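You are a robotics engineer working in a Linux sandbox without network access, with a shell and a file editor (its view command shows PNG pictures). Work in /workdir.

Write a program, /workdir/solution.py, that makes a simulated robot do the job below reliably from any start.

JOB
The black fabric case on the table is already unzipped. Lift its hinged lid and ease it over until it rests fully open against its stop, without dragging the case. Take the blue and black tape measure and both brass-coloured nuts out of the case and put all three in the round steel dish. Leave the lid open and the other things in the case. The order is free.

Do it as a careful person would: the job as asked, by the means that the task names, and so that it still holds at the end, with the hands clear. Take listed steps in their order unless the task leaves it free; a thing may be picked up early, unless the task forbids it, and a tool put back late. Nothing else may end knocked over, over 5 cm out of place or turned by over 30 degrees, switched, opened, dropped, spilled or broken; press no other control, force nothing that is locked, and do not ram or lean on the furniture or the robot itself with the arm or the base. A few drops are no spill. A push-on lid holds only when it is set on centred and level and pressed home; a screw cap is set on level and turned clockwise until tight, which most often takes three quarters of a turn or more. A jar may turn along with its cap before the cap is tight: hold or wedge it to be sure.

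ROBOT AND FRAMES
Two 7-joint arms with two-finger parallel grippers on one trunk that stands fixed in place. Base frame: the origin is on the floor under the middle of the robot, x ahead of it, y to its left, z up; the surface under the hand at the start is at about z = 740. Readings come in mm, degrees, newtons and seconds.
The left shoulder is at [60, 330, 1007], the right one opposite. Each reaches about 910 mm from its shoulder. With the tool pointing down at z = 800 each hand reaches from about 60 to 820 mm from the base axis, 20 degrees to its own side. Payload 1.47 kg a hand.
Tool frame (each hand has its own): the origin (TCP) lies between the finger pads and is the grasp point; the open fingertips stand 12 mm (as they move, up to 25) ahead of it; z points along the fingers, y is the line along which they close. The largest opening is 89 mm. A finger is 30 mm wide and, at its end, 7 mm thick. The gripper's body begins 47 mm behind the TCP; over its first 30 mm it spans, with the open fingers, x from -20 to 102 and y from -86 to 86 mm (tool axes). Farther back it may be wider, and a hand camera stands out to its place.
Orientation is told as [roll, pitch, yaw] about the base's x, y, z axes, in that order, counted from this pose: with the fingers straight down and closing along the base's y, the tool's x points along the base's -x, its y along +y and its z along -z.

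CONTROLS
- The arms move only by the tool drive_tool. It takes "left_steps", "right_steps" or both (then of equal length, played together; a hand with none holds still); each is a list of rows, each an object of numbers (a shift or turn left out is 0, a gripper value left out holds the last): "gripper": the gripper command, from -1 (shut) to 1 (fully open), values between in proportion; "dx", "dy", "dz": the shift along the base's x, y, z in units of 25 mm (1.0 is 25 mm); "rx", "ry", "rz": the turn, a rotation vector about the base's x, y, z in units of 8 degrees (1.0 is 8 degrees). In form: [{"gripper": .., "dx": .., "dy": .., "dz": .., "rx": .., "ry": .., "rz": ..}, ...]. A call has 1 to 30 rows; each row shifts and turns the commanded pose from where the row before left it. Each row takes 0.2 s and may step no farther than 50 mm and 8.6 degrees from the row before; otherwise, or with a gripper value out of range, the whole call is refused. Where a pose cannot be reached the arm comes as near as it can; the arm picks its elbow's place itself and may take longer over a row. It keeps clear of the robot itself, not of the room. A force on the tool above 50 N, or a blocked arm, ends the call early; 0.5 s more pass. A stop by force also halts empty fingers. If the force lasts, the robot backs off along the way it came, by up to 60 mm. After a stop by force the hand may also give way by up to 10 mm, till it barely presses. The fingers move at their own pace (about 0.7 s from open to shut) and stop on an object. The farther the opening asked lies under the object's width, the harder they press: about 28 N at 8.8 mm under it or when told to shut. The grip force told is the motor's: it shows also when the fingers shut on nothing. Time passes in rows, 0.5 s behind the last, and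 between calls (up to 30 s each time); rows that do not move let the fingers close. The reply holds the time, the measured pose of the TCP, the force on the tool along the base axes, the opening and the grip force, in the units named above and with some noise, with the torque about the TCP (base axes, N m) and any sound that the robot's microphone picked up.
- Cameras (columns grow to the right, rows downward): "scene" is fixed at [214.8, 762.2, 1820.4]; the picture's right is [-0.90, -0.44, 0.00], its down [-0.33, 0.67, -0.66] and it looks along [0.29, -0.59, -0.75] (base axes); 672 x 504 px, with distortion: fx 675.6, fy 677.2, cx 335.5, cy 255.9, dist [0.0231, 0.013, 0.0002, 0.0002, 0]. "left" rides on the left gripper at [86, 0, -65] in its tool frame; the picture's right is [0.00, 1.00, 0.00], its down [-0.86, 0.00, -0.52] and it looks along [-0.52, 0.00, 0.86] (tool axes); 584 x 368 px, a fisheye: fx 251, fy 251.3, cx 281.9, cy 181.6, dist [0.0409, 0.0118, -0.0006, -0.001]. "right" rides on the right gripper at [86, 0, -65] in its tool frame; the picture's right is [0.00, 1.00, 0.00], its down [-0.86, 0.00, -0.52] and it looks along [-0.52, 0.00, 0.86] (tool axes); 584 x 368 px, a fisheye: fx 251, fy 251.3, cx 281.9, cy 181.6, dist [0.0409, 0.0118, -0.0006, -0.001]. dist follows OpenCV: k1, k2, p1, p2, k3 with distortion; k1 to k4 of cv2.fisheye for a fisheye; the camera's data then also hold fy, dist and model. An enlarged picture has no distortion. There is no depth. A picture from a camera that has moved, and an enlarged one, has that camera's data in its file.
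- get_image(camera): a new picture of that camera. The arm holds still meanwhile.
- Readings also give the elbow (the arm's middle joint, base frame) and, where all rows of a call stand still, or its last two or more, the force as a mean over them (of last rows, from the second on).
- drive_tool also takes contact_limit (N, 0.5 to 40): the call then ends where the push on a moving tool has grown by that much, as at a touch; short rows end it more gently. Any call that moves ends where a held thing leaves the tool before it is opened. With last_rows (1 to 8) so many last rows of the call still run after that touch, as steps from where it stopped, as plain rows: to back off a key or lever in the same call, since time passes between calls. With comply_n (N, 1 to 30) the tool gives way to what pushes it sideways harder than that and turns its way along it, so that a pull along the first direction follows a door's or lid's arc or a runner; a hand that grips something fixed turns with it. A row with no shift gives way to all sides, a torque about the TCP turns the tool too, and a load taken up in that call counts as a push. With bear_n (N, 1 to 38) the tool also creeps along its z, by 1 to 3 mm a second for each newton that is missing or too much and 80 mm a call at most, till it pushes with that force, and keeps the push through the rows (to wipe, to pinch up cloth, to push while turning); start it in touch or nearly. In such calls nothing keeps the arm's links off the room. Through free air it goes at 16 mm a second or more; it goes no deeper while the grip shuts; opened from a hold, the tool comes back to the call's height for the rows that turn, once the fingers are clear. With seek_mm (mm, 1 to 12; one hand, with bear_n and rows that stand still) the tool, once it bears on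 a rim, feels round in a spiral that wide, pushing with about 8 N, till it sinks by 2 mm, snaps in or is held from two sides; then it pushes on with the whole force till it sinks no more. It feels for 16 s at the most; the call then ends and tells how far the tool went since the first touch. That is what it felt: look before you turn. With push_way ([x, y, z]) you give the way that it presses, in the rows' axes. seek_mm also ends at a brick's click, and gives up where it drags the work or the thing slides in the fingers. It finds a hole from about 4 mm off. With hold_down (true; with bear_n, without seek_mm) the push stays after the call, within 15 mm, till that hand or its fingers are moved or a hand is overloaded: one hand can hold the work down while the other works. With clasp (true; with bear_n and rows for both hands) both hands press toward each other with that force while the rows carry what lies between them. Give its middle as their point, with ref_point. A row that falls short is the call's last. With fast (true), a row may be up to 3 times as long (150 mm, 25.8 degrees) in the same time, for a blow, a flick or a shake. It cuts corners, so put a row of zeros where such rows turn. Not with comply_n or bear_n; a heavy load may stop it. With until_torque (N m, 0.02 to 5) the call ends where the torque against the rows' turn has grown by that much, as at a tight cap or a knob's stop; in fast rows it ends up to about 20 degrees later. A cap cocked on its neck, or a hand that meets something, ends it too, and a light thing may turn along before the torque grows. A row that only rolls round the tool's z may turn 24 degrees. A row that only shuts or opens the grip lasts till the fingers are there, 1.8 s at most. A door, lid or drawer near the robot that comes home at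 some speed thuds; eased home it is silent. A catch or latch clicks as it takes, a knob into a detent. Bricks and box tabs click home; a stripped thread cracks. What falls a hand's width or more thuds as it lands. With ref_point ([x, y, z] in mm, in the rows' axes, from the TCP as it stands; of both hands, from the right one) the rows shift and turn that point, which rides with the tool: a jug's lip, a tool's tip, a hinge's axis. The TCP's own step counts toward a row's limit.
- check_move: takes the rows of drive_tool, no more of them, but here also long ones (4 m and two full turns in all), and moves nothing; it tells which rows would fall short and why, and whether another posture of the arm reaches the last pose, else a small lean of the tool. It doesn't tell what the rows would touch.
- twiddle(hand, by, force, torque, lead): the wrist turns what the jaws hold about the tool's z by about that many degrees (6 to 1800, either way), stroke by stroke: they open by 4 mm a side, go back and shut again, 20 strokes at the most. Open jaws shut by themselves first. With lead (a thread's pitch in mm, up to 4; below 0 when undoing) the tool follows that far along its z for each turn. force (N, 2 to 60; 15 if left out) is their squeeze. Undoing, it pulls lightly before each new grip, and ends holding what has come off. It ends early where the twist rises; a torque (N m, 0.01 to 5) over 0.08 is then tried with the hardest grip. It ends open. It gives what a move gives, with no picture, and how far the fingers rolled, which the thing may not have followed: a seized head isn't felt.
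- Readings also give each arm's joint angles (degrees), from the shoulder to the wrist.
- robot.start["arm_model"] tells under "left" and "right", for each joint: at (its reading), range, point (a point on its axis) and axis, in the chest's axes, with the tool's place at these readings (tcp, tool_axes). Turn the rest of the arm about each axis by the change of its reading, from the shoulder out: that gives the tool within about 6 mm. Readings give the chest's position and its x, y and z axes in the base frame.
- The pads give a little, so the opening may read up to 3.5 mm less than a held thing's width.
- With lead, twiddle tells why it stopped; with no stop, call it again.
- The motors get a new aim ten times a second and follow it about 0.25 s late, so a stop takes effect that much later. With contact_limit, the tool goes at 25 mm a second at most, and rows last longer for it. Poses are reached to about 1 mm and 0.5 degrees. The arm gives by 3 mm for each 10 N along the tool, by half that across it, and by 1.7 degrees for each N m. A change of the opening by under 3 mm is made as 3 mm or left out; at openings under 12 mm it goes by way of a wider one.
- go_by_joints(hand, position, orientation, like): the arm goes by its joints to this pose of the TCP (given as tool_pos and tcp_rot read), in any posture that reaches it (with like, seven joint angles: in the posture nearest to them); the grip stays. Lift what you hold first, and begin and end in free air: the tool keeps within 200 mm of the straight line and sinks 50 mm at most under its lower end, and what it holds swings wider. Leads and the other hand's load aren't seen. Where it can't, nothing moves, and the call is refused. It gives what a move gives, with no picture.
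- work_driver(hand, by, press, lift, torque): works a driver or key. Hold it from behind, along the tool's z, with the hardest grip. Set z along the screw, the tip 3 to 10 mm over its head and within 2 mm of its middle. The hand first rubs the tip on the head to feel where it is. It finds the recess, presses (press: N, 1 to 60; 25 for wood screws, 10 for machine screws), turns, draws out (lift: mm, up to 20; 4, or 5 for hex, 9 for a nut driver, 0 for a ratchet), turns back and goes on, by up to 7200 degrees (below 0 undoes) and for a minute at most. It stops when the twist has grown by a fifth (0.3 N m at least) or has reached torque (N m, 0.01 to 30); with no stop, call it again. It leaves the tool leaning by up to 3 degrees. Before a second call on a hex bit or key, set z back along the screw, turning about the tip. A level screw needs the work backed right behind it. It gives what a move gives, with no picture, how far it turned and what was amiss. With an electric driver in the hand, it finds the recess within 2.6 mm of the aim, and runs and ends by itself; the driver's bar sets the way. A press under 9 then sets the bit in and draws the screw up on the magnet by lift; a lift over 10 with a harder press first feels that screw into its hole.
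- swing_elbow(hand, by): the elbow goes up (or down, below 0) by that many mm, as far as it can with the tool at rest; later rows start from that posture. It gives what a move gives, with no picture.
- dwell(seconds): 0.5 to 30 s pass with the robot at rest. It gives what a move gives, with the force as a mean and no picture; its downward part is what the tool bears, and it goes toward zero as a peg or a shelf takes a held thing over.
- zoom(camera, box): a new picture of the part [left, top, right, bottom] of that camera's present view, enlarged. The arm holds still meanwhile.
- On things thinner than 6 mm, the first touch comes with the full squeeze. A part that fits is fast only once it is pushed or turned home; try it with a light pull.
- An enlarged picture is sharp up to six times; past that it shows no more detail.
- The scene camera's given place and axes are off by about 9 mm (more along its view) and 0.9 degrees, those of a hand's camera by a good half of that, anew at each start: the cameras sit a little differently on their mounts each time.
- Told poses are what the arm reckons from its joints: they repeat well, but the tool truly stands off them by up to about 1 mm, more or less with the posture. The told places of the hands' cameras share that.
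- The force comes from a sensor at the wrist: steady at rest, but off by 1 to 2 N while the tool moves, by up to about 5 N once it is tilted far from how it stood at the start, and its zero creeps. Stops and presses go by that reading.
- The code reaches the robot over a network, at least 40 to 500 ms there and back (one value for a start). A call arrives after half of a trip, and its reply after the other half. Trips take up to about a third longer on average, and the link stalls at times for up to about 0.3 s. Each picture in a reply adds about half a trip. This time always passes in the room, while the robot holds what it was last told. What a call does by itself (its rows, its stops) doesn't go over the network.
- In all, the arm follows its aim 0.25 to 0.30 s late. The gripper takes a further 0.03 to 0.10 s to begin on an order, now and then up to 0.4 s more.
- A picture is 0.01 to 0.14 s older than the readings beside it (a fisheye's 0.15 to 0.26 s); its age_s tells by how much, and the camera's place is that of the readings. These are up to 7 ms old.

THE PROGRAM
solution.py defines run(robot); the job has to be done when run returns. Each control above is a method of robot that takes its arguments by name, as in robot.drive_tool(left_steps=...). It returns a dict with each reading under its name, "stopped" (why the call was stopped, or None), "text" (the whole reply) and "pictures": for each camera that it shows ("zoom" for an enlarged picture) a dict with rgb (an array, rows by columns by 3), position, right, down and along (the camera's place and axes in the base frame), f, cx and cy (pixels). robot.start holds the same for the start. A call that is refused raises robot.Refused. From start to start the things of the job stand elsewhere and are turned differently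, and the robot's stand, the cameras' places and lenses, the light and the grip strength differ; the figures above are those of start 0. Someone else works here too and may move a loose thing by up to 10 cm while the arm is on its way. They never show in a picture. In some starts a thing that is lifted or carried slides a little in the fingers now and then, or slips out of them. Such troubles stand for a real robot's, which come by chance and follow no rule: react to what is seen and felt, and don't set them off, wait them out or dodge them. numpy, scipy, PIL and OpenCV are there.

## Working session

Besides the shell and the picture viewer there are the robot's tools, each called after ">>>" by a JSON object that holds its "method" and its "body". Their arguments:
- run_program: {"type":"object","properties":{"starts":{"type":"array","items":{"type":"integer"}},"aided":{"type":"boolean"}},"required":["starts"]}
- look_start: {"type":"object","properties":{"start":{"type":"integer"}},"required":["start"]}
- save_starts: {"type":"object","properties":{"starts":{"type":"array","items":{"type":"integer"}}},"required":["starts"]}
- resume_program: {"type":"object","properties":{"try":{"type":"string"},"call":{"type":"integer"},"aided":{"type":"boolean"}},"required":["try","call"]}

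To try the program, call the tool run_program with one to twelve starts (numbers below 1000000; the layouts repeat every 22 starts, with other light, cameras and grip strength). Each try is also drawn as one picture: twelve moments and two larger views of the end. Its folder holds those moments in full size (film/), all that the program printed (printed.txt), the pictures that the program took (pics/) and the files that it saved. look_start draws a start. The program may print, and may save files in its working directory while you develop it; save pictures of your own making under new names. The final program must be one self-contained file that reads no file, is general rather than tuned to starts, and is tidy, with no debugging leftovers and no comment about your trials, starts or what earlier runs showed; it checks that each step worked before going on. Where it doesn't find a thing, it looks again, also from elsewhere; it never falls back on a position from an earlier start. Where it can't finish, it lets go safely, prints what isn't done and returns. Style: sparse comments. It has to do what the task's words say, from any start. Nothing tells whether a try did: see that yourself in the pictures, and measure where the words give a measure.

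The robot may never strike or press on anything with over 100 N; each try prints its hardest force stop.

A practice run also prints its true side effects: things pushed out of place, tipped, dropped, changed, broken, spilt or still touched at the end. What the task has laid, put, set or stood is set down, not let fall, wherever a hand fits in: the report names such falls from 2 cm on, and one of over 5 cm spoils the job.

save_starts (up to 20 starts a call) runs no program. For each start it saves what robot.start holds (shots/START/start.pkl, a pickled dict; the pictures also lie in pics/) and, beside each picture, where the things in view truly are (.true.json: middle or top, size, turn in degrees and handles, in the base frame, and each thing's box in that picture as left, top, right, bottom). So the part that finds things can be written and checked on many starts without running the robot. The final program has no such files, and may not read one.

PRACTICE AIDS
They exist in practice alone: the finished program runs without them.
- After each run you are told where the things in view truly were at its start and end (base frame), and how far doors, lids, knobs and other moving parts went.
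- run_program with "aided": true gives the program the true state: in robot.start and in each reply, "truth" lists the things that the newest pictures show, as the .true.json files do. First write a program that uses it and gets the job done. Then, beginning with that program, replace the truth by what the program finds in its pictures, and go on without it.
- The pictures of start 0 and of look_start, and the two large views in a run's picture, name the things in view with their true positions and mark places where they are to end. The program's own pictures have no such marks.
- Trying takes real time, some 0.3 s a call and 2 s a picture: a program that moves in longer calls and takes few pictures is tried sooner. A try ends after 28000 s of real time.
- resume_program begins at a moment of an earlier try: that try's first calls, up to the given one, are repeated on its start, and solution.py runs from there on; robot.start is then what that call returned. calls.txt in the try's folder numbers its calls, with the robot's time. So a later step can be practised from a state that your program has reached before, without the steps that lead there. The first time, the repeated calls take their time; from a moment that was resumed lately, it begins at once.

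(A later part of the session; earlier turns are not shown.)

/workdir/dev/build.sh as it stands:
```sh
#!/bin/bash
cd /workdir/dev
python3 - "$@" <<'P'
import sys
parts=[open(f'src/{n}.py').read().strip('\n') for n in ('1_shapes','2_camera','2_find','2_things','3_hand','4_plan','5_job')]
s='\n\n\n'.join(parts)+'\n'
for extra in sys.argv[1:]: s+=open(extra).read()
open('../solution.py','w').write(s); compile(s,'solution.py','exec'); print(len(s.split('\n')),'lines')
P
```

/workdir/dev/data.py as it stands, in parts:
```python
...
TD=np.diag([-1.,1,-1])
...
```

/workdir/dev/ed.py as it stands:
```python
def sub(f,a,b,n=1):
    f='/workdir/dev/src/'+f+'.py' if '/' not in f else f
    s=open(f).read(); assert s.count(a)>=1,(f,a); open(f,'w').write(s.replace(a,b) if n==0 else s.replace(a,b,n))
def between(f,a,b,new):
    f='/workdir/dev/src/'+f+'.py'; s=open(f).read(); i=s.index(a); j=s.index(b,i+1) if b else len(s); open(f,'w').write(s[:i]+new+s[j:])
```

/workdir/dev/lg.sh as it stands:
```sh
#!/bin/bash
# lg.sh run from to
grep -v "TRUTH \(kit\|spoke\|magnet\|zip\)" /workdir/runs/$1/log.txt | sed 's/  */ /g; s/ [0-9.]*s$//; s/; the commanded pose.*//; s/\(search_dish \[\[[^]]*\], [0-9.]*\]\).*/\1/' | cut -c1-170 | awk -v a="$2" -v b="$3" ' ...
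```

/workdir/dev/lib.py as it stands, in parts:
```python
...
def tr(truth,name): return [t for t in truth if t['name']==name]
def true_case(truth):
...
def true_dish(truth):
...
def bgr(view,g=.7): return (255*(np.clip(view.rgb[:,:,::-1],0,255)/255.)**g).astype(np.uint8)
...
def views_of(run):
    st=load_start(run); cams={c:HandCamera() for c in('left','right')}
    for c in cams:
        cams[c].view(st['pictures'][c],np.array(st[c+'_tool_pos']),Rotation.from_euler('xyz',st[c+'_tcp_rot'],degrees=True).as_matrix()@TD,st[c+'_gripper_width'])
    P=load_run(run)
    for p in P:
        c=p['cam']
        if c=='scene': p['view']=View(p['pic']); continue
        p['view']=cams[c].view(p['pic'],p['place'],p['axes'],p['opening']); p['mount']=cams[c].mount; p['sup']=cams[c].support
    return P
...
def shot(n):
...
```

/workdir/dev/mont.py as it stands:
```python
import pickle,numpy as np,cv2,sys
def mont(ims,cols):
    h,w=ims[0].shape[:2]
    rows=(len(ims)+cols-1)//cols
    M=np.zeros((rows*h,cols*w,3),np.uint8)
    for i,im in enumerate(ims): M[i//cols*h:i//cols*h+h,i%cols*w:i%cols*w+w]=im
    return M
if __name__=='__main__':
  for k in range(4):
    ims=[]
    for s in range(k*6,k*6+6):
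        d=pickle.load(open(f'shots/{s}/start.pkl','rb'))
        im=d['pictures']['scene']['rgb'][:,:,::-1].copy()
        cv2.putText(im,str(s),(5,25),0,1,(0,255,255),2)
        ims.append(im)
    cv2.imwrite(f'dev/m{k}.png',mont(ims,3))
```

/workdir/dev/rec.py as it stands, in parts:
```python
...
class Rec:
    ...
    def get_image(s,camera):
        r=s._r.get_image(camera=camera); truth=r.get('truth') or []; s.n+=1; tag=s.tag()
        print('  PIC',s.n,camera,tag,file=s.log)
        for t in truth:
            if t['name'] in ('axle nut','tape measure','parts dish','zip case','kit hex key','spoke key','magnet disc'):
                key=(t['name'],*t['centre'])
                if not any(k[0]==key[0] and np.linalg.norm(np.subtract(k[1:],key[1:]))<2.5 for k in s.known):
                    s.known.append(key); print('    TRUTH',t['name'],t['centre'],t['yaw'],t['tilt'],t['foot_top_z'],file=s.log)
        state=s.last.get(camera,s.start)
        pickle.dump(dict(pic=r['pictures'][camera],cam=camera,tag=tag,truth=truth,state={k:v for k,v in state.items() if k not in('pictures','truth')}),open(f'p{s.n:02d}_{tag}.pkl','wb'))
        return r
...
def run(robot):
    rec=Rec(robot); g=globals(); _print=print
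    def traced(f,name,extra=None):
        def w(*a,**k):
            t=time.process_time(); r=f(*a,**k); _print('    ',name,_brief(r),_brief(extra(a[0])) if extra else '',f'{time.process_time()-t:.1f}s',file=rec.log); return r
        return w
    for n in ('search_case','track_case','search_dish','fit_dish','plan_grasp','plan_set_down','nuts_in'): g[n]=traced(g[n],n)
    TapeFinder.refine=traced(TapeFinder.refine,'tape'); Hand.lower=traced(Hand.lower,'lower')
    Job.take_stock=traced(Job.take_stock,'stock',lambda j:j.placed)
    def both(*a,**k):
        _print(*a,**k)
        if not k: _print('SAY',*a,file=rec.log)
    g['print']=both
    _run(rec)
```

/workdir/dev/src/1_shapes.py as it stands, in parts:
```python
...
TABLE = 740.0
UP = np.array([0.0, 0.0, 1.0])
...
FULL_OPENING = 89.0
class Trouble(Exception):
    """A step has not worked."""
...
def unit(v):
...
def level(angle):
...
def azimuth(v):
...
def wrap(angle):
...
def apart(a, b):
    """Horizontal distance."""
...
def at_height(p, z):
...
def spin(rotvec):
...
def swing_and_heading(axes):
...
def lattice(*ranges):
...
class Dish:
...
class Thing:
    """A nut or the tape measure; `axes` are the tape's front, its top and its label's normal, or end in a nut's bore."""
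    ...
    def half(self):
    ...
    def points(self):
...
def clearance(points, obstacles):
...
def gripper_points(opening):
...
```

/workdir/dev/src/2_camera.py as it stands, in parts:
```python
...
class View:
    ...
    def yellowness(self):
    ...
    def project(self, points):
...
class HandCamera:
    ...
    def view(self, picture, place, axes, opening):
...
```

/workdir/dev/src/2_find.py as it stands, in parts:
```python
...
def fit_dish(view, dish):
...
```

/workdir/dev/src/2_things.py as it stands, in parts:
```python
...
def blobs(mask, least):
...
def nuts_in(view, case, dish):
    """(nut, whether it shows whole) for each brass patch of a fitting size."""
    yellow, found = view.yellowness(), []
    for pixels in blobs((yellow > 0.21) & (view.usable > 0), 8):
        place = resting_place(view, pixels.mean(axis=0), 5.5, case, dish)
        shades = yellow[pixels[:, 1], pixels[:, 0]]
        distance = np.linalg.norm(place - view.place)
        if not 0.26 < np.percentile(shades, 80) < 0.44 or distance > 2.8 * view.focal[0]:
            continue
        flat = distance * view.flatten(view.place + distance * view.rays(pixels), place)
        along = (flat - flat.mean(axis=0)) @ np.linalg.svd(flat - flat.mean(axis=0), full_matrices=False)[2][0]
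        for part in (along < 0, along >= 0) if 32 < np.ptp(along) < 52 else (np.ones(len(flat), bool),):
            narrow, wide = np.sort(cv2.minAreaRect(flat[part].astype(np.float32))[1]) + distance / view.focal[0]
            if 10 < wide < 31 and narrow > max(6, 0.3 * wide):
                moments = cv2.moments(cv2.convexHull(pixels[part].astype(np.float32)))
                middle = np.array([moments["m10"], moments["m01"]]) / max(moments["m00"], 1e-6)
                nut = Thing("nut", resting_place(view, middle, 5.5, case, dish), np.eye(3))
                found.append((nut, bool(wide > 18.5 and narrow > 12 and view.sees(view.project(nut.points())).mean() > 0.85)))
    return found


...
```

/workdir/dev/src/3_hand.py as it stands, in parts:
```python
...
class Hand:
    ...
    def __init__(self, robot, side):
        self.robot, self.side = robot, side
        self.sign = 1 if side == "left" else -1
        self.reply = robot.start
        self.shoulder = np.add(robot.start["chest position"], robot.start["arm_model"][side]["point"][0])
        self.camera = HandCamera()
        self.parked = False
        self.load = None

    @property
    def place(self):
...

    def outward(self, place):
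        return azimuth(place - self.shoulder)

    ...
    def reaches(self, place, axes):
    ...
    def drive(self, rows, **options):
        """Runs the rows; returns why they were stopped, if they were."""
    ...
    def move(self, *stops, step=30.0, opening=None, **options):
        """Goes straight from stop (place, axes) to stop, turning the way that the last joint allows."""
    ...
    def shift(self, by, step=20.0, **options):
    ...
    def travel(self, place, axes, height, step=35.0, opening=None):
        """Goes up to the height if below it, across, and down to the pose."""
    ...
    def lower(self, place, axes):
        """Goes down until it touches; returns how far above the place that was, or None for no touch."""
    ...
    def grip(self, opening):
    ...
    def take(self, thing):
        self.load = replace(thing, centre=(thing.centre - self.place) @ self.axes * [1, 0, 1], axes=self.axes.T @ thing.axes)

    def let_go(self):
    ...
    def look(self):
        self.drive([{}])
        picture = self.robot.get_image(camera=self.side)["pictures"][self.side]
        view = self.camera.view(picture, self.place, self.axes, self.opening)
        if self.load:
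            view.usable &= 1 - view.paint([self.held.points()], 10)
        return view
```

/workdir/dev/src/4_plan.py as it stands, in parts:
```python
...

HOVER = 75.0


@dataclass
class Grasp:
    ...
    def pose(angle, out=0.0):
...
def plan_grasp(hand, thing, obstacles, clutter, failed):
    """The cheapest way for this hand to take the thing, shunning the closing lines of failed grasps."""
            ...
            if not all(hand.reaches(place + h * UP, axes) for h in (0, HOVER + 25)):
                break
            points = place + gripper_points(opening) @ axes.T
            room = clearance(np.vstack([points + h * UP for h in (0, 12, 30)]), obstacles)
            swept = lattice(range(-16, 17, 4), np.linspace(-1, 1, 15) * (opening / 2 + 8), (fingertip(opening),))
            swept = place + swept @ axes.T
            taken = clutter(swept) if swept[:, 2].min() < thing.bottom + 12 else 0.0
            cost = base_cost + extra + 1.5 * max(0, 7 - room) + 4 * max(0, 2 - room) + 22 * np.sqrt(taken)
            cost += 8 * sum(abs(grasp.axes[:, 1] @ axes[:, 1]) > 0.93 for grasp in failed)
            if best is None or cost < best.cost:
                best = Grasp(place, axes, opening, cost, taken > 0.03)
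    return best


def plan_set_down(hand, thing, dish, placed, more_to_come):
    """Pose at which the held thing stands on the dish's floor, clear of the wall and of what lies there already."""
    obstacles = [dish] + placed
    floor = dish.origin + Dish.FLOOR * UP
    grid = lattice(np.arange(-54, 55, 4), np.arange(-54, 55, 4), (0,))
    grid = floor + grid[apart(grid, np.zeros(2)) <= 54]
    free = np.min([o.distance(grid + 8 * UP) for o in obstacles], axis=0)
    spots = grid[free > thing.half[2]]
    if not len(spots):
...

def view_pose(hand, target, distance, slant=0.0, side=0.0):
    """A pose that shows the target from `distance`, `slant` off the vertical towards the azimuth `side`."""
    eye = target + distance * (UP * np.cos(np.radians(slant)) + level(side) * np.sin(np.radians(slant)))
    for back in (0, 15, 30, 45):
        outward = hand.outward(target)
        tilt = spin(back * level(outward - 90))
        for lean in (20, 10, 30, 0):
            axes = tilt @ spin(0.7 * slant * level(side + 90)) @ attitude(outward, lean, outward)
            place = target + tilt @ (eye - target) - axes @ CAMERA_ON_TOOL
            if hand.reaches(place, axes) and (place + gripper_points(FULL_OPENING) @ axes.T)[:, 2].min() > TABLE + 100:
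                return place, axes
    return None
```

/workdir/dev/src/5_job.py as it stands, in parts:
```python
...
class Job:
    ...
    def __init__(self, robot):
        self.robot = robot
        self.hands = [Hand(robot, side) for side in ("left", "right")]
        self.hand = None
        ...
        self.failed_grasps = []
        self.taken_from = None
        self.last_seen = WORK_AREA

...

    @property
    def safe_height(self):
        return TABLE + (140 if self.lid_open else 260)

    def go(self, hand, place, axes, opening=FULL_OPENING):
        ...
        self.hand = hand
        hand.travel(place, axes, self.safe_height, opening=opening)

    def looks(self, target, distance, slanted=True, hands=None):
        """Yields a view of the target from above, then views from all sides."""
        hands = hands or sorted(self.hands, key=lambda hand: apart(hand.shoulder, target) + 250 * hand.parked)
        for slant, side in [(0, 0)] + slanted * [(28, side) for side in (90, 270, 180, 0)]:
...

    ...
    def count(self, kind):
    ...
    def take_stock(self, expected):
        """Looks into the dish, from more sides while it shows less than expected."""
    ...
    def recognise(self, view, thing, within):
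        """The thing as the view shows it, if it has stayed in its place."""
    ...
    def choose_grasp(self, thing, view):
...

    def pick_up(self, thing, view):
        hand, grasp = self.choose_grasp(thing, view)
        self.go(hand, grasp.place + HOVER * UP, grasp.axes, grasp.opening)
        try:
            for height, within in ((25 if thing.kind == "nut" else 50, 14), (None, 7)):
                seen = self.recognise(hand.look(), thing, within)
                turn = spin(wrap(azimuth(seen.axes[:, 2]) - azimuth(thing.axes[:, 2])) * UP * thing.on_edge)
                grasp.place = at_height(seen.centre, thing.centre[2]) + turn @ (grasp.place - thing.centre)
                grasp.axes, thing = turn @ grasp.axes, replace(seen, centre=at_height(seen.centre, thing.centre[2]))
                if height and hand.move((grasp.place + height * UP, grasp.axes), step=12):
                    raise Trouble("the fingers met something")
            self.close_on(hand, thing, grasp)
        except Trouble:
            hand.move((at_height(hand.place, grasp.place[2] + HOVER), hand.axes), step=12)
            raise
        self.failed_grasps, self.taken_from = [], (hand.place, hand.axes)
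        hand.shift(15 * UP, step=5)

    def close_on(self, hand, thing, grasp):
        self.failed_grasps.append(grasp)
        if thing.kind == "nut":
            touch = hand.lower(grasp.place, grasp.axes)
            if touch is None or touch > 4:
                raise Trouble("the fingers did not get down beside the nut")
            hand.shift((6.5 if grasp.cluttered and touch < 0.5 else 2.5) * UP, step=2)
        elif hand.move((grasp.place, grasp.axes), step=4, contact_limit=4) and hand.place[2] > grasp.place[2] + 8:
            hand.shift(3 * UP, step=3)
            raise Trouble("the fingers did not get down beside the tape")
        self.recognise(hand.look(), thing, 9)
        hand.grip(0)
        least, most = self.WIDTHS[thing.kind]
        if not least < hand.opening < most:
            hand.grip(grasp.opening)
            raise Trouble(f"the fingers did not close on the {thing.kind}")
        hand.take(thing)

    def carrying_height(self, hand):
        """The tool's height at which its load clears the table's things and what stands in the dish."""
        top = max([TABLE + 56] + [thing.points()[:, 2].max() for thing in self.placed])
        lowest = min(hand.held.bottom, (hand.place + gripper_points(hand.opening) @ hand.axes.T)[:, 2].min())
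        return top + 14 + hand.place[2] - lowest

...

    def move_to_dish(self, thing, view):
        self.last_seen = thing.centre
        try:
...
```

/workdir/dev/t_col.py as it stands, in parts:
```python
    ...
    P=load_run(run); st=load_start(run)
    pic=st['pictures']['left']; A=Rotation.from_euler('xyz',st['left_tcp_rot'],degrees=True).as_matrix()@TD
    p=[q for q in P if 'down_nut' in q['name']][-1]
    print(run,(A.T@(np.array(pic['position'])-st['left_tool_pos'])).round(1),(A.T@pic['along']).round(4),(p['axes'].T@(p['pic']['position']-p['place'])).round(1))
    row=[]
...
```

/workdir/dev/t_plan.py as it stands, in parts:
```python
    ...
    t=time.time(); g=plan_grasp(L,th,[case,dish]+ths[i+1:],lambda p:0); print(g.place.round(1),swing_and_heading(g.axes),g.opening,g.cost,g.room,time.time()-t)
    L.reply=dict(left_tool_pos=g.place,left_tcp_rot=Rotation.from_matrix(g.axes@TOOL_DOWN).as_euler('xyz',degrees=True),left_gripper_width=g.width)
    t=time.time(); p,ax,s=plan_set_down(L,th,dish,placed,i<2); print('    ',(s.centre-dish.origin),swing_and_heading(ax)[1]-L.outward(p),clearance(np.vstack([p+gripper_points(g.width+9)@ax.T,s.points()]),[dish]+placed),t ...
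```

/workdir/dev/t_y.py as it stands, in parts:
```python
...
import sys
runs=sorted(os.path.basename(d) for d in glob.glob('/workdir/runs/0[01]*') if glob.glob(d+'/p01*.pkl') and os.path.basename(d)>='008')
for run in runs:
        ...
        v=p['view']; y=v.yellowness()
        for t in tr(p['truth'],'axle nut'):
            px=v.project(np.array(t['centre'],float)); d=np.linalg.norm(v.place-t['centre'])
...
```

View /workdir/dev/v.png

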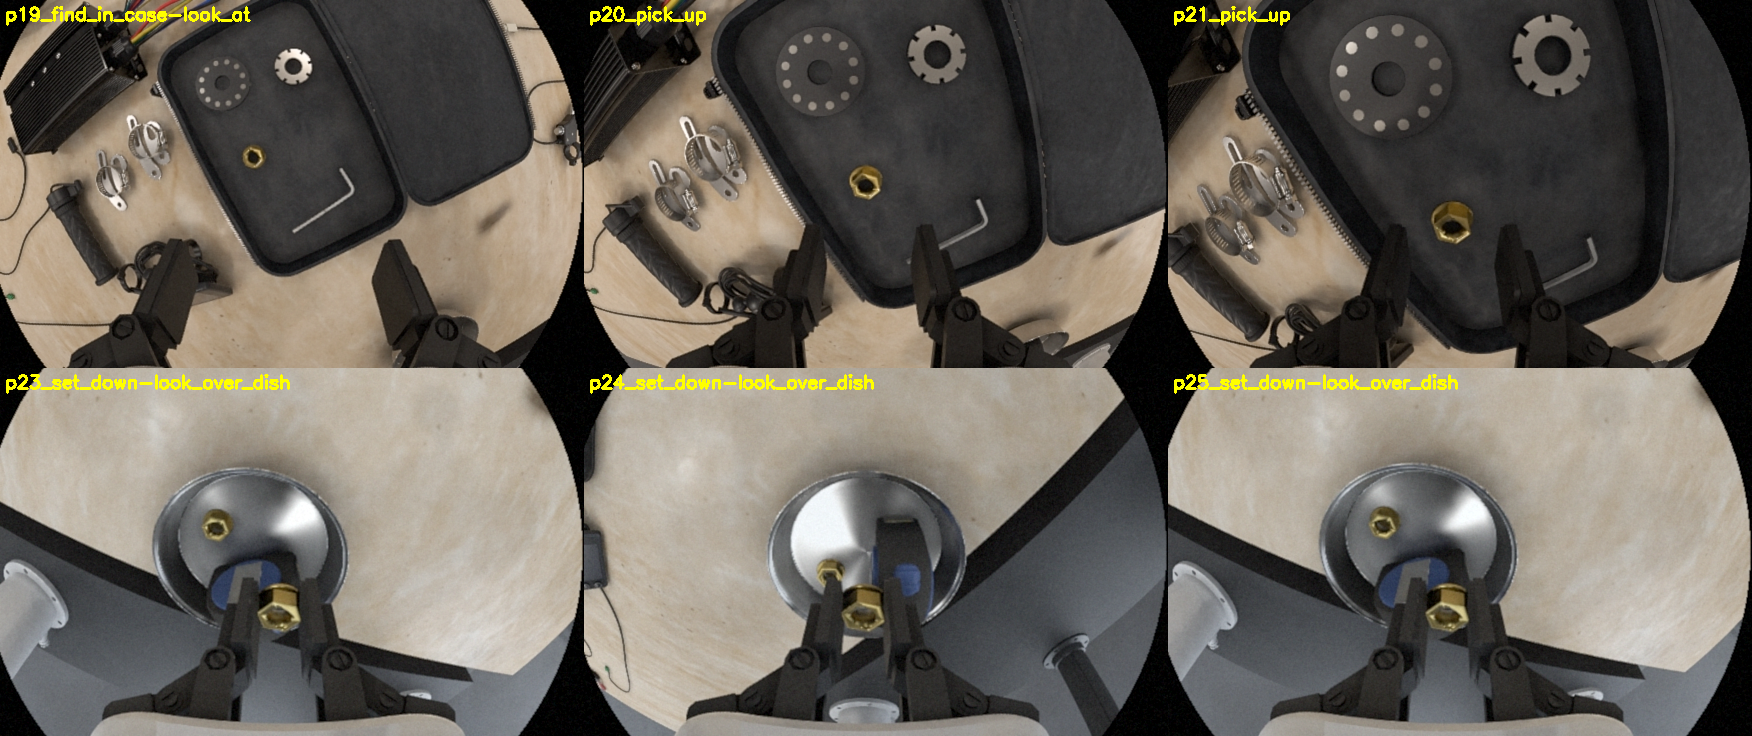

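```bash
cd /workdir/dev; sed -i "s/; p\['sup'\]=cams\[c\].support//" lib.py; python3 t_y.py
```

```text
008_start0 45 [0.299 0.322 0.368 0.429 0.462] (np.float64(121.12243051028983), 'p28_lift_nut') [0.956 1.    1.033]
008_start1 37 [0.308 0.33  0.368 0.428 0.461] (np.float64(118.1669813538401), 'p23_down_nut') [1.018 1.    0.992]
008_start16 36 [0.298 0.331 0.365 0.462 0.47 ] (np.float64(119.00752974617915), 'p24_down_nut') [1.064 1.    0.937]
008_start3 38 [0.307 0.316 0.37  0.434 0.448] (np.float64(130.35594921344), 'p24_down_nut') [0.994 1.    1.004]
008_start5 50 [0.307 0.325 0.372 0.41  0.439] (np.float64(120.97943297744987), 'p36_down_nut') [0.987 1.    1.032]
008_start7 41 [0.307 0.325 0.366 0.435 0.458] (np.float64(119.98762419779973), 'p23_down_nut') [0.988 1.    1.015]
009_start0 26 [0.314 0.32  0.357 0.385 0.43 ] (np.float64(180.589081233993), 'p15_pick_up') [0.956 1.    1.033]
009_start7 35 [0.318 0.322 0.355 0.398 0.443] (np.float64(172.10500825916128), 'p15_pick_up') [0.988 1.    1.015]
010_start10 47 [0.312 0.322 0.382 0.405 0.435] (np.float64(145.81341423939617), 'p31_pick_up') [0.986 1.    1.005]
010_start12 26 [0.32  0.325 0.358 0.407 0.441] (np.float64(182.33750136702835), 'p15_pick_up') [1.051 1.    0.973]
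010_start13 37 [0.316 0.325 0.364 0.435 0.452] (np.float64(146.97869969089732), 'p30_pick_up') [1.074 1.    0.913]
010_start14 31 [0.311 0.317 0.356 0.406 0.441] (np.float64(177.8368806455492), 'p15_pick_up') [1.057 1.    0.926]
010_start15 27 [0.313 0.315 0.376 0.411 0.435] (np.float64(145.6531956984883), 'p21_pick_up') [1.02  1.    0.967]
010_start2 25 [0.307 0.312 0.346 0.383 0.415] (np.float64(144.55897565211654), 'p21_pick_up') [1.029 1.    0.977]
010_start4 33 [0.313 0.321 0.35  0.397 0.421] (np.float64(127.71738221531392), 'p25_pick_up-close_on') [1.    1.    1.002]
010_start6 27 [0.269 0.316 0.358 0.398 0.4  ] (np.float64(186.16374622731286), 'p16_pick_up') [1.017 1.    0.974]
010_start8 28 [0.299 0.311 0.341 0.376 0.403] (np.float64(174.41187626281194), 'p15_pick_up') [1.016 1.    1.034]
010_start9 26 [0.307 0.314 0.356 0.396 0.417] (np.float64(179.11801356462772), 'p15_pick_up') [0.986 1.    1.032]
```

```bash
cd /workdir/dev; cat > t_y2.py <<'E'
from lib import *
runs=sorted(os.path.basename(d) for d in glob.glob('/workdir/runs/0[01]*') if glob.glob(d+'/p01*.pkl') and os.path.basename(d)>='008')
N=[];O=[];ims=[]
for run in runs:
    P=views_of(run)
    for p in P:
        v=p['view']; y=v.yellowness(); nuts=[np.array(t['centre'],float) for t in tr(p['truth'],'axle nut')]
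        for b in blobs((y>0.21)&(v.usable>0),8):
            m=b.mean(0); s=np.percentile(y[b[:,1],b[:,0]],80); rgb=v.rgb[b[:,1],b[:,0]].mean(0)
            for c in nuts:
                d=np.linalg.norm(v.place-c)
                if np.linalg.norm(m-v.project(c))<7*v.focal[0]/d: N.append((d,s,rgb[0]/rgb[1],len(b))); break
            else:
                pl=v.at_height(m,748); d=np.linalg.norm(pl-v.place)
                if d<700 and all(np.linalg.norm(m-v.project(c))>25*v.focal[0]/d for c in nuts) and s>.26 and len(b)*(d/v.focal[0])**2>60: O.append((d,s,rgb[0]/rgb[1],len(b),*pl[:2],run,p['name'],m,v))
N=np.array(N)
for a,b in ((90,130),(130,160),(160,200),(200,260),(260,320),(320,450),(450,700)):
    k=(N[:,0]>a)&(N[:,0]<=b); print(a,b,k.sum(),np.percentile(N[k,1],[0,5,50,95,100]).round(3),np.percentile(N[k,2],[0,50,100]).round(2))
from collections import defaultdict
G=defaultdict(list)
for o in O: G[(round(o[4]/100),round(o[5]/100))].append(o)
for k,g in sorted(G.items()):
    a=np.array([o[:4] for o in g]); print(k,len(g),'d',np.percentile(a[:,0],[0,100]).round(),'s',np.percentile(a[:,1],[0,50,100]).round(2),'rg',np.median(a[:,2]).round(2))
    o=min(g,key=lambda o:o[0]); im=cv2.getRectSubPix(bgr(o[-1]),(60,60),tuple(map(float,o[-2]))); im=cv2.resize(im,None,fx=3,fy=3); cv2.putText(im,f'{k} {o[1]:.2f}',(2,14),0,.45,(0,0,255),1); ims.append(im)
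cv2.imwrite('v.png',mont(ims,8))
E
python3 t_y2.py
```

```text
90 130 128 [0.331 0.359 0.389 0.46  0.47 ] [1.14 1.17 1.22]
130 160 69 [0.356 0.36  0.4   0.445 0.452] [1.13 1.16 1.24]
160 200 112 [0.308 0.339 0.376 0.425 0.473] [1.1  1.14 1.19]
200 260 173 [0.306 0.313 0.347 0.384 0.405] [1.09 1.13 1.18]
260 320 146 [0.269 0.307 0.325 0.339 0.367] [1.09 1.12 1.17]
320 450 95 [0.244 0.285 0.318 0.369 0.397] [1.1  1.14 1.23]
450 700 29 [0.302 0.304 0.334 0.37  0.372] [1.1  1.14 1.18]
(4, 0) 1 d [205. 205.] s [0.35 0.35 0.35] rg 1.15
(5, 1) 1 d [184. 184.] s [0.31 0.31 0.31] rg 1.15
(9, -3) 60 d [308. 696.] s [0.32 0.5  0.56] rg 1.25
(9, -2) 2 d [556. 654.] s [0.34 0.41 0.48] rg 1.25
(9, 1) 28 d [254. 514.] s [0.28 0.39 0.47] rg 1.05
(9, 2) 190 d [198. 659.] s [0.26 0.46 0.55] rg 1.14
(9, 3) 71 d [223. 674.] s [0.28 0.53 0.58] rg 1.14
(10, -3) 18 d [309. 675.] s [0.44 0.49 0.57] rg 1.25
(10, 0) 16 d [449. 517.] s [0.27 0.28 0.31] rg 0.96
(10, 1) 67 d [251. 685.] s [0.26 0.37 0.49] rg 1.05
(10, 2) 48 d [251. 483.] s [0.26 0.37 0.47] rg 1.17
(10, 3) 7 d [460. 647.] s [0.28 0.38 0.44] rg 1.17
```

View /workdir/dev/v.png

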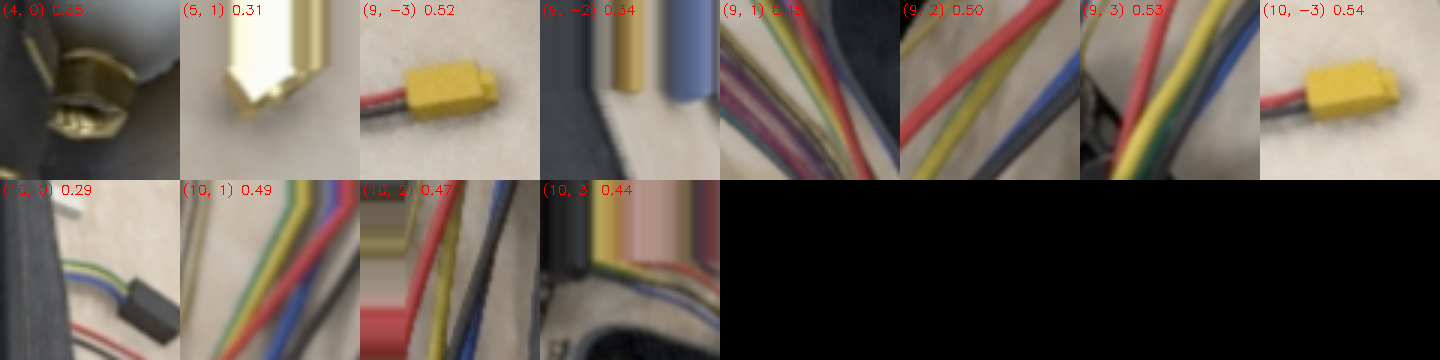

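```bash
cd /workdir; for r in runs/009_* runs/010_*; do echo -n "$r: "; grep -A1 "^\[pick_up-close_on\]" $r/log.txt | grep -B1 "^\[pick_up\]" | grep -o " w[0-9.]* " | tr -d '\n'; echo -n " | lower:"; grep -A1 "^\[set_down\].*TOUCH" $r/log.txt | grep lower | awk '{printf " %s",$2}'; grep -q slipped $r/log.txt && echo " SLIP" || echo; done; dev/lg.sh 010_start4 13 26 | grep "TRUTH\|SAY\|left the\|PIC\|nuts_in" | head -60
```

```text
runs/009_start0:  w32.0  w32.0  w19.4  w19.4  w21.6  w21.6  | lower: 0.68 0.49 0.53
runs/009_start7:  w31.9  w31.9  w19.2  w19.2  w21.7  w15.2  w19.2  w19.2  | lower: 0.73 0.12 0.04 SLIP
runs/010_start10:  w32.0  w32.0  w19.2  w19.2  w21.1  w21.1  w21.1  w21.1  | lower: 0.60 0.25 0.78
runs/010_start12:  w32.0  w32.0  w19.1  w19.1  w21.1  w21.1  | lower: 0.25 0.21 0.37
runs/010_start13:  w32.0  w32.0  w21.6  w21.6  w21.2  w21.2  | lower: 0.67 0.30 0.36
runs/010_start14:  w32.0  w32.0  w21.1  w21.1  w22.1  w22.1  | lower: 0.76 0.21 0.46
runs/010_start15:  w32.0  w32.0  w19.2  w19.2  w19.2  w19.2  | lower: 0.27 0.33 -0.16
runs/010_start2:  w32.0  w32.0  w21.6  w21.6  w21.6  w19.1  | lower: 0.32 0.58 0.93
runs/010_start4:  w32.0  w32.0  w19.1  w19.1  w19.1  w19.1  w19.1  w19.1  | lower: 5.89 -0.13 0.54 SLIP
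runs/010_start6:  w32.0  w32.0  w19.2  w19.2  w19.2  w19.2  | lower: 0.64 0.46 0.76
runs/010_start8:  w32.0  w32.0  w19.2  w19.2  w21.2  w21.2  | lower: 0.23 0.35 -0.16
runs/010_start9:  w32.0  w32.0  w19.2  w19.2  w21.6  w21.1  | lower: 0.18 0.46 0.70
 PIC 13 left find_in_case-look_at
 nuts_in [[nut[710.9, 100.6, 748.5], True], [nut[705.0, 175.1, 748.5], True]]
 nuts_in [[nut[710.9, 100.6, 748.5], True], [nut[705.0, 175.1, 748.5], True]]
 PIC 14 left pick_up
 nuts_in [[nut[712.7, 99.8, 748.5], True], [nut[707.0, 172.9, 748.5], True]]
 PIC 15 left pick_up
 nuts_in [[nut[712.8, 99.8, 748.5], True], [nut[706.5, 174.5, 748.5], True]]
 PIC 16 left pick_up-close_on
 nuts_in [[nut[712.9, 99.7, 748.5], True], [nut[714.6, 169.1, 748.5], False]]
 PIC 17 left set_down-look_over_dish
 TRUTH axle nut [396.0, -65.0, 840.0] -172.0 0 [835.0, 846.0]
 PIC 18 left take_stock
 TRUTH axle nut [411.0, -94.0, 759.0] -53.0 0 [754.0, 765.0]
 nuts_in [[nut[411.3, -94.2, 759.0], True], [nut[702.3, 172.6, 748.5], True]]
 PIC 19 left find_in_case-look_at
 nuts_in [[nut[705.2, 175.1, 748.5], True]]
 nuts_in [[nut[705.2, 175.1, 748.5], True]]
 PIC 20 left pick_up
 nuts_in [[nut[706.0, 175.1, 748.5], True]]
 PIC 21 left pick_up
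 TRUTH axle nut [746.0, 97.0, 748.0] -94.0 0 [743.0, 754.0]
 nuts_in [[nut[746.2, 97.3, 748.5], True]]
SAY the nut is not where it was
 PIC 22 left find_in_case-look_at
 nuts_in [[nut[745.3, 97.1, 748.5], True]]
 nuts_in [[nut[745.3, 97.1, 748.5], True]]
 PIC 23 left pick_up
 nuts_in [[nut[746.8, 96.2, 748.5], True]]
 PIC 24 left pick_up
 nuts_in [[nut[747.2, 96.3, 748.5], True]]
 PIC 25 left pick_up-close_on
 nuts_in [[nut[747.4, 96.5, 748.5], True]]
[set_down] t189.3 left [678.0, 72.9, 861.1] [0.1, 7.7, 149.5] F[0.1, -0.4, 0.4] w0.0 q[80.8, 52.3, -9.2] heard: thud stopped in row 4 (left hand): the held thing left the
SAY the nut slipped out of the fingers
 PIC 26 left find_in_case-look_at
 TRUTH axle nut [718.0, 85.0, 748.0] -84.0 0 [743.0, 754.0]
 nuts_in [[nut[717.9, 84.9, 748.5], True]]
 nuts_in [[nut[717.9, 84.9, 748.5], True]]
```

```bash
cd /workdir/dev; python3 - <<'E'
from ed import *
sub('2_things','''        shades = yellow[pixels[:, 1], pixels[:, 0]]
        distance = np.linalg.norm(place - view.place)
        if not 0.26 < np.percentile(shades, 80) < 0.44 or distance > 2.8 * view.focal[0]:''','''        shade = np.percentile(yellow[pixels[:, 1], pixels[:, 0]], 80)
        distance = np.linalg.norm(place - view.place)
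        if not 0.25 < shade < np.interp(distance, (200, 250), (0.58, 0.44)) or distance > 2.8 * view.focal[0]:''')
sub('3_hand','''        self.load = None

    @property''','''        self.load = self.taken_at = None

    @property''')
between('3_hand','''    @property
    def held(''','    def outward','''    def load_at(self, place, axes):
        """The load, which is kept in tool axes, as it lies with the tool at this pose."""
        return replace(self.load, centre=place + axes @ self.load.centre, axes=axes @ self.load.axes)

''')
sub('3_hand','''        self.load = replace(thing, centre=(thing.centre - self.place) @ self.axes * [1, 0, 1], axes=self.axes.T @ thing.axes)
''','''        between_pads = (thing.centre - self.place) @ self.axes * [1, 0, 1]
        self.load = replace(thing, centre=between_pads, axes=self.axes.T @ thing.axes)
        self.taken_at = self.place, self.axes
''')
sub('3_hand','self.held.points()','self.load_at(self.place, self.axes).points()')
sub('4_plan','''HOVER = 75.0
''','''HOVER = 75.0
CROSSING = 70.0
''')
sub('4_plan','''            cost += 8 * sum(abs(grasp.axes[:, 1] @ axes[:, 1]) > 0.93 for grasp in failed)''',
'''            cost += 8 * sum(abs(old.axes[:, 1] @ axes[:, 1]) > 0.93 and apart(old.place, place) < 20 for old in failed)''')
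between('4_plan','def plan_set_down(','def view_pose(','''def plan_set_down(hand, dish, placed, more_to_come):
    """Pose at which the load stands on the dish's floor, clear of the wall and of what lies there already."""
    source, upright = hand.taken_at
    thing = hand.load_at(source, upright)
    obstacles = [dish] + placed
    floor = dish.origin + Dish.FLOOR * UP
    grid = floor + lattice(np.arange(-54, 55, 4), np.arange(-54, 55, 4), (0,))
    grid = grid[apart(grid, floor) <= 54]
    free = np.min([o.distance(grid + 8 * UP) for o in obstacles], axis=0)
    spots = grid[free > min(thing.half[2], free.max() - 2)]
    raised = (thing.centre[2] - thing.bottom) * UP
    shape = np.vstack([source + gripper_points(min(hand.opening + 9, FULL_OPENING)) @ upright.T, thing.points()])
    shape = shape[shape[:, 2] < thing.bottom + 95] - thing.centre
    facing = wrap(hand.outward(floor) - swing_and_heading(upright)[1])
    out_of_the_way = apart(spots, source) * (0.08 if thing.kind == "tape" else -0.04)
    best = None
    for twist in range(-120, 121, 15):
        turn = spin((facing + twist) * UP)
        axes, offset = turn @ upright, raised + turn @ (source - thing.centre)
        room = clearance(spots[:, None] + raised + shape @ turn.T, obstacles)
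        score = 3 * np.minimum(room, 7) + 0.2 * np.minimum(room, 14) - abs(twist) / 25 + out_of_the_way
        if more_to_come:
            taken = replace(thing, centre=raised, axes=turn @ thing.axes)
            score += 0.7 * np.minimum(taken.distance(grid[None, ::3] + 8 * UP - spots[:, None]), free[::3]).max(axis=1)
        for i in np.argsort(-score)[:40]:
            if best and score[i] <= best[0]:
                break
            if all(hand.reaches(spots[i] + offset + h * UP, axes) for h in (0, HOVER)):
                best = (score[i], spots[i] + offset, axes)
    if not best:
        raise Trouble("the hand does not reach into the dish")
    return best[1:]


def plan_carry(hand, place, axes, obstacles):
    """Two places for the tool, short of `place` and over it, as low as the load and the fingers clear everything."""
    shape = np.vstack([gripper_points(hand.opening), hand.load.points()]) @ axes.T
    gate = place + min(apart(hand.place, place), 130) * unit(at_height(hand.place - place, 0))
    on_table = TABLE - shape[:, 2].min()
    for lift in np.arange(Dish.RIM + 8 + 0.75 * hand.load.half[2], 130, 5):
        gate, over = at_height(gate, on_table + max(lift, CROSSING)), at_height(place, on_table + lift)
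        if clearance(np.linspace(gate, over, 30)[:, None] + shape, obstacles).min() > 7:
            break
    return gate, over


''')
sub('5_job','''        self.taken_from = None
''','')
sub('5_job','opening=opening)\n\n    def looks','opening=None if hand.load else opening)\n\n    def looks')
sub('5_job','''        hands = hands or sorted(''','''        hands = [hand for hand in self.hands if hand.load] or hands
        hands = hands or sorted(''')
between('5_job','    def pick_up(','    def move_to_dish(','''    def pick_up(self, thing, view):
        hand, grasp = self.choose_grasp(thing, view)
        try:
            self.go(hand, grasp.place + HOVER * UP, grasp.axes, grasp.opening)
            thing = self.aim(hand, thing, grasp, 14)
            if hand.move((grasp.place + (25 if thing.kind == "nut" else 50) * UP, grasp.axes), step=12):
                raise Trouble("the fingers met something")
            thing = self.aim(hand, thing, grasp, 7)
            self.close_on(hand, thing, grasp)
        except Trouble:
            self.failed_grasps.append(grasp)
            hand.shift(max(grasp.place[2] + HOVER - hand.place[2], 0) * UP, step=12)
            raise
        hand.take(thing)
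        hand.shift(15 * UP, step=5)

    def aim(self, hand, thing, grasp, within):
        """Looks again and moves the grasp along with the thing's corrected place."""
        seen = self.recognise(hand.look(), thing, within)
        turn = spin(wrap(azimuth(seen.axes[:, 2]) - azimuth(thing.axes[:, 2])) * UP * thing.on_edge)
        centre = at_height(seen.centre, thing.centre[2])
        grasp.place, grasp.axes = centre + turn @ (grasp.place - thing.centre), turn @ grasp.axes
        return replace(seen, centre=centre)

    def close_on(self, hand, thing, grasp):
        if thing.kind == "nut":
            touch = hand.lower(grasp.place, grasp.axes)
            if touch is None or touch > 4:
                raise Trouble("the fingers did not get down beside the nut")
            hand.shift((6.5 if grasp.cluttered and touch < 0.5 else 2.5) * UP, step=2)
        elif hand.move((grasp.place, grasp.axes), step=4, contact_limit=4):
            if hand.place[2] > grasp.place[2] + 8:
                raise Trouble("the fingers did not get down beside the tape")
            hand.shift(4 * UP, step=2)
        self.recognise(hand.look(), thing, 9)
        hand.grip(0)
        least, most = self.WIDTHS[thing.kind]
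        if not least < hand.opening < most:
            hand.grip(grasp.opening)
            raise Trouble(f"the fingers did not close on the {thing.kind}")

    def carry(self, hand, place, axes):
        gate, over = plan_carry(hand, place, axes, [self.dish] + self.placed)
        hand.travel(gate, axes, gate[2], step=22)
        hand.travel(over, axes, over[2], step=18)

    def set_down(self, hand):
        for attempt in range(5):
            more_to_come = len(self.placed) + 1 < sum(self.WANTED.values())
            place, axes = plan_set_down(hand, self.dish, self.placed, more_to_come)
            self.carry(hand, place, axes)
            fit, height = fit_dish(hand.look(), self.dish), hand.place[2]
            if fit.support > 0.5 and apart(fit.found.origin, self.dish.origin) < 9:
                place = place + fit.found.origin - self.dish.origin
                hand.move((at_height(place, height), axes), step=5)
                touch = hand.lower(place, axes)
                if touch is not None and touch < hand.load.half[2] + 2.5 + 3 * attempt:
                    hand.let_go()
                    return
                hand.move((at_height(place, height), axes), step=12)
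            self.take_stock({kind: self.count(kind) for kind in self.WANTED})
        raise Trouble(f"the {hand.load.kind} found no room in the dish")

    def put_back(self, hand):
        place, axes = hand.taken_at
        hand.travel(place + 30 * UP, axes, self.safe_height + 20, step=22)
        hand.lower(place, axes)
        hand.let_go()

''')
sub('5_job','hand.held.bottom','hand.load_at(hand.place, hand.axes).bottom')
sub('/workdir/dev/rec.py',"'plan_set_down',","'plan_set_down','plan_carry',")
E
./build.sh rec.py; cat > t_carry.py <<'E'
from lib import *
for f in ('3_hand','4_plan'): exec(compile(open(f'src/{f}.py').read(),f,'exec'))
class R: pass
for n in range(22):
    st,T=shot(n); r=R(); r.start=st; h=Hand(r,'left'); case=replace(true_case(T),angle=170); dish=true_dish(T)
    tp=tr(T,'tape measure')[0]; u=level(tp['yaw']); off=np.array(tp['centre'])-[785,139,776]; off[2]=0
    things=[Thing('tape',np.array(tp['centre'])+[0,0,.5],np.c_[u,UP,np.cross(u,UP)]),Thing('nut',off+[761,100,748.5],np.eye(3)),Thing('nut',off+[755,176,748.5],np.eye(3))]
    placed=[]; out=[]
    for k,t in enumerate(things):
        g=plan_grasp(h,t,[case,dish]+things[k+1:],lambda p:0,[])
        e=Rotation.from_matrix(g.axes@TD).as_euler('xyz',degrees=True)
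        h.reply={**st,'left_tool_pos':g.place,'left_tcp_rot':e,'left_gripper_width':32 if k==0 else 20}
        h.take(t); place,axes=plan_set_down(h,dish,placed,k<2); gate,over=plan_carry(h,place,axes,[dish]+placed)
        L=h.load_at(place,axes); pts=np.vstack([place+gripper_points(h.opening+9)@axes.T,L.points()])
        out.append(f"{(L.centre-dish.origin)[:2].round()} tw{wrap(swing_and_heading(axes)[1]-h.outward(place)):4.0f} room{clearance(pts,[dish]+placed):4.1f} drop{over[2]-place[2]:3.0f}"); placed.append(L)
    print(n,*out,sep=' | ')
E
python3 t_carry.py
```

```text
1488 lines
0 | [-14. -18.] tw   4 room 9.2 drop 48 | [30. 10.] tw -94 room 8.7 drop 40 | [-6. 38.] tw -50 room 4.6 drop 40
1 | [-18. -18.] tw   2 room 6.9 drop 48 | [10. 34.] tw -48 room 8.5 drop 40 | [34. -2.] tw  43 room 5.1 drop 40
2 | [-14. -18.] tw   2 room 8.3 drop 48 | [10. 34.] tw -48 room 7.5 drop 40 | [30. -6.] tw -92 room 4.1 drop 70
3 | [-10. -22.] tw   4 room 7.6 drop 48 | [-2. 38.] tw -65 room 9.6 drop 40 | [30.  2.] tw -92 room 5.4 drop 70
4 | [-18. -14.] tw   2 room 9.2 drop 48 | [10. 30.] tw -63 room 8.0 drop 40 | [34. -6.] tw  43 room 3.7 drop 60
5 | [-14. -18.] tw   3 room 8.2 drop 48 | [30. 14.] tw  57 room 7.2 drop 40 | [-14.  26.] tw -92 room 4.8 drop 75
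6 | [-18. -14.] tw   3 room 9.4 drop 48 | [30.  2.] tw  57 room 7.1 drop 40 | [-6. 30.] tw -92 room 4.1 drop 75
7 | [-10. -22.] tw -11 room 7.5 drop 48 | [-14.  38.] tw -66 room 6.5 drop 65 | [26. 10.] tw-107 room 8.2 drop 40
8 | [-10. -22.] tw   3 room 7.9 drop 48 | [-2. 38.] tw -64 room 9.6 drop 40 | [30.  6.] tw -92 room 5.3 drop 40
9 | [-18. -18.] tw -12 room 7.4 drop 48 | [ 6. 34.] tw -49 room 7.0 drop 40 | [34. -2.] tw  28 room 4.7 drop 40
10 | [-18. -14.] tw   4 room 9.1 drop 48 | [10. 30.] tw -65 room 8.5 drop 40 | [34. -6.] tw  42 room 2.8 drop 65
11 | [-10. -22.] tw   5 room 7.2 drop 48 | [26. 18.] tw  40 room 7.0 drop 40 | [-14.  30.] tw -50 room 3.8 drop 40
12 | [-18. -18.] tw   3 room 7.3 drop 48 | [ 6. 34.] tw -34 room 7.1 drop 40 | [30. -2.] tw -77 room 5.5 drop 40
13 | [-18. -18.] tw   3 room 7.1 drop 48 | [ 6. 34.] tw -33 room 7.1 drop 40 | [30. -2.] tw -77 room 5.5 drop 70
14 | [-14. -18.] tw   3 room 9.1 drop 48 | [30. 10.] tw -93 room 8.6 drop 40 | [-6. 38.] tw -49 room 4.8 drop 40
15 | [-14. -22.] tw   4 room 6.9 drop 48 | [30. 10.] tw  41 room 7.7 drop 40 | [-6. 34.] tw -49 room 5.8 drop 40
16 | [-10. -22.] tw   3 room 8.2 drop 48 | [30. 10.] tw -92 room 7.4 drop 40 | [-10.  34.] tw -48 room 6.5 drop 40
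17 | [-14. -18.] tw   3 room 8.6 drop 48 | [10. 34.] tw -49 room 7.3 drop 40 | [30. -6.] tw -92 room 3.6 drop 70
18 | [-22. -10.] tw   3 room 7.6 drop 48 | [30. -2.] tw  57 room 9.3 drop 40 | [ 2. 30.] tw -77 room 4.5 drop 60
19 | [-18. -14.] tw   3 room 8.0 drop 48 | [14. 34.] tw -64 room 9.4 drop 40 | [ 26. -14.] tw  74 room 4.0 drop 70
20 | [-18. -14.] tw   4 room 8.7 drop 48 | [10. 34.] tw -65 room 7.0 drop 40 | [34. -2.] tw  41 room 4.7 drop 40
21 | [-10. -22.] tw -12 room 7.7 drop 48 | [-14.  38.] tw -65 room 6.7 drop 70 | [26. 18.] tw  42 room 6.4 drop 40
```

```bash
cd /workdir/dev; python3 - <<'E'
from ed import *
between('4_plan','''    gate = place + min(''','''    return gate, over''','''    back = min(apart(hand.place, place), 130) * unit(at_height(hand.place - place, 0))
    on_table = TABLE - shape[:, 2].min()
    for lift, bend in product(np.arange(Dish.RIM + 8 + 0.75 * hand.load.half[2], 130, 5), (0, -25, 25, -50, 50)):
        gate = at_height(place + spin(bend * UP) @ back, on_table + max(lift, CROSSING))
        over = at_height(place, on_table + lift)
        if hand.reaches(gate, axes) and clearance(np.linspace(gate, over, 30)[:, None] + shape, obstacles).min() > 7:
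            return gate, over
''')
sub('4_plan','''            return gate, over
    return gate, over''','''            return gate, over
    return over, over''')
E
python3 t_carry.py | cut -d'|' -f1,3,4 | grep -v "drop 40 |.*drop 40"; ./build.sh rec.py
cat > fault.py <<'E'


_run2=run
def run(robot):
    seed=int(abs(robot.start['left_tool_pos'][0]*10+robot.start['right_tool_pos'][2]*10))
    rng=np.random.default_rng(seed); todo={'tape':1,'nut':2}
    carry=Job.carry
    def faulty(self,hand,place,axes):
        kind=hand.load.kind
        if todo[kind]>0:
            todo[kind]-=1
            gate,over=plan_carry(hand,place,axes,[self.dish]+self.placed); s=rng.uniform(0.25,0.95) if kind=='nut' else rng.uniform(0.15,0.62)
            print('FAULT',kind,round(s,2))
            hand.move((at_height(hand.place,gate[2]+(15 if s>.7 else 0)),hand.axes),step=22)
            start=hand.place; goal=at_height(place,start[2]); n=int(np.linalg.norm(goal-start)*s/22)+1; d=(goal-start)*s/n/25
            rows=[dict(dx=float(d[0]),dy=float(d[1]),rx=float(rng.normal(0,.25)) if kind=='tape' else 0.) for _ in range(n)]
            if kind=='tape' and rng.random()<.7:
                w=hand.axes[:,0]*rng.choice([-1,1])
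                for r in rows[-4:]: r.update(rx=float(w[0]*.9),ry=float(w[1]*.9),rz=float(w[2]*.9))
            rows[-2 if n>1 else -1]['gripper']=1.0
            hand.drive(rows); hand.grip(0)
        carry(self,hand,place,axes)
    Job.carry=faulty
    _run2(robot)
E
./build.sh rec.py fault.py
```

```text
2 | [10. 34.] tw -48 room 7.5 drop 40 | [30. -6.] tw -92 room 4.1 drop 70
3 | [-2. 38.] tw -65 room 9.6 drop 40 | [30.  2.] tw -92 room 5.4 drop 70
4 | [10. 30.] tw -63 room 8.0 drop 40 | [34. -6.] tw  43 room 3.7 drop 60
5 | [30. 14.] tw  57 room 7.2 drop 40 | [-14.  26.] tw -92 room 4.8 drop 75
6 | [30.  2.] tw  57 room 7.1 drop 40 | [-6. 30.] tw -92 room 4.1 drop 75
10 | [10. 30.] tw -65 room 8.5 drop 40 | [34. -6.] tw  42 room 2.8 drop 65
13 | [ 6. 34.] tw -33 room 7.1 drop 40 | [30. -2.] tw -77 room 5.5 drop 70
17 | [10. 34.] tw -49 room 7.3 drop 40 | [30. -6.] tw -92 room 3.6 drop 70
18 | [30. -2.] tw  57 room 9.3 drop 40 | [ 2. 30.] tw -77 room 4.5 drop 60
19 | [14. 34.] tw -64 room 9.4 drop 40 | [ 26. -14.] tw  74 room 4.0 drop 70
1489 lines
1513 lines
```

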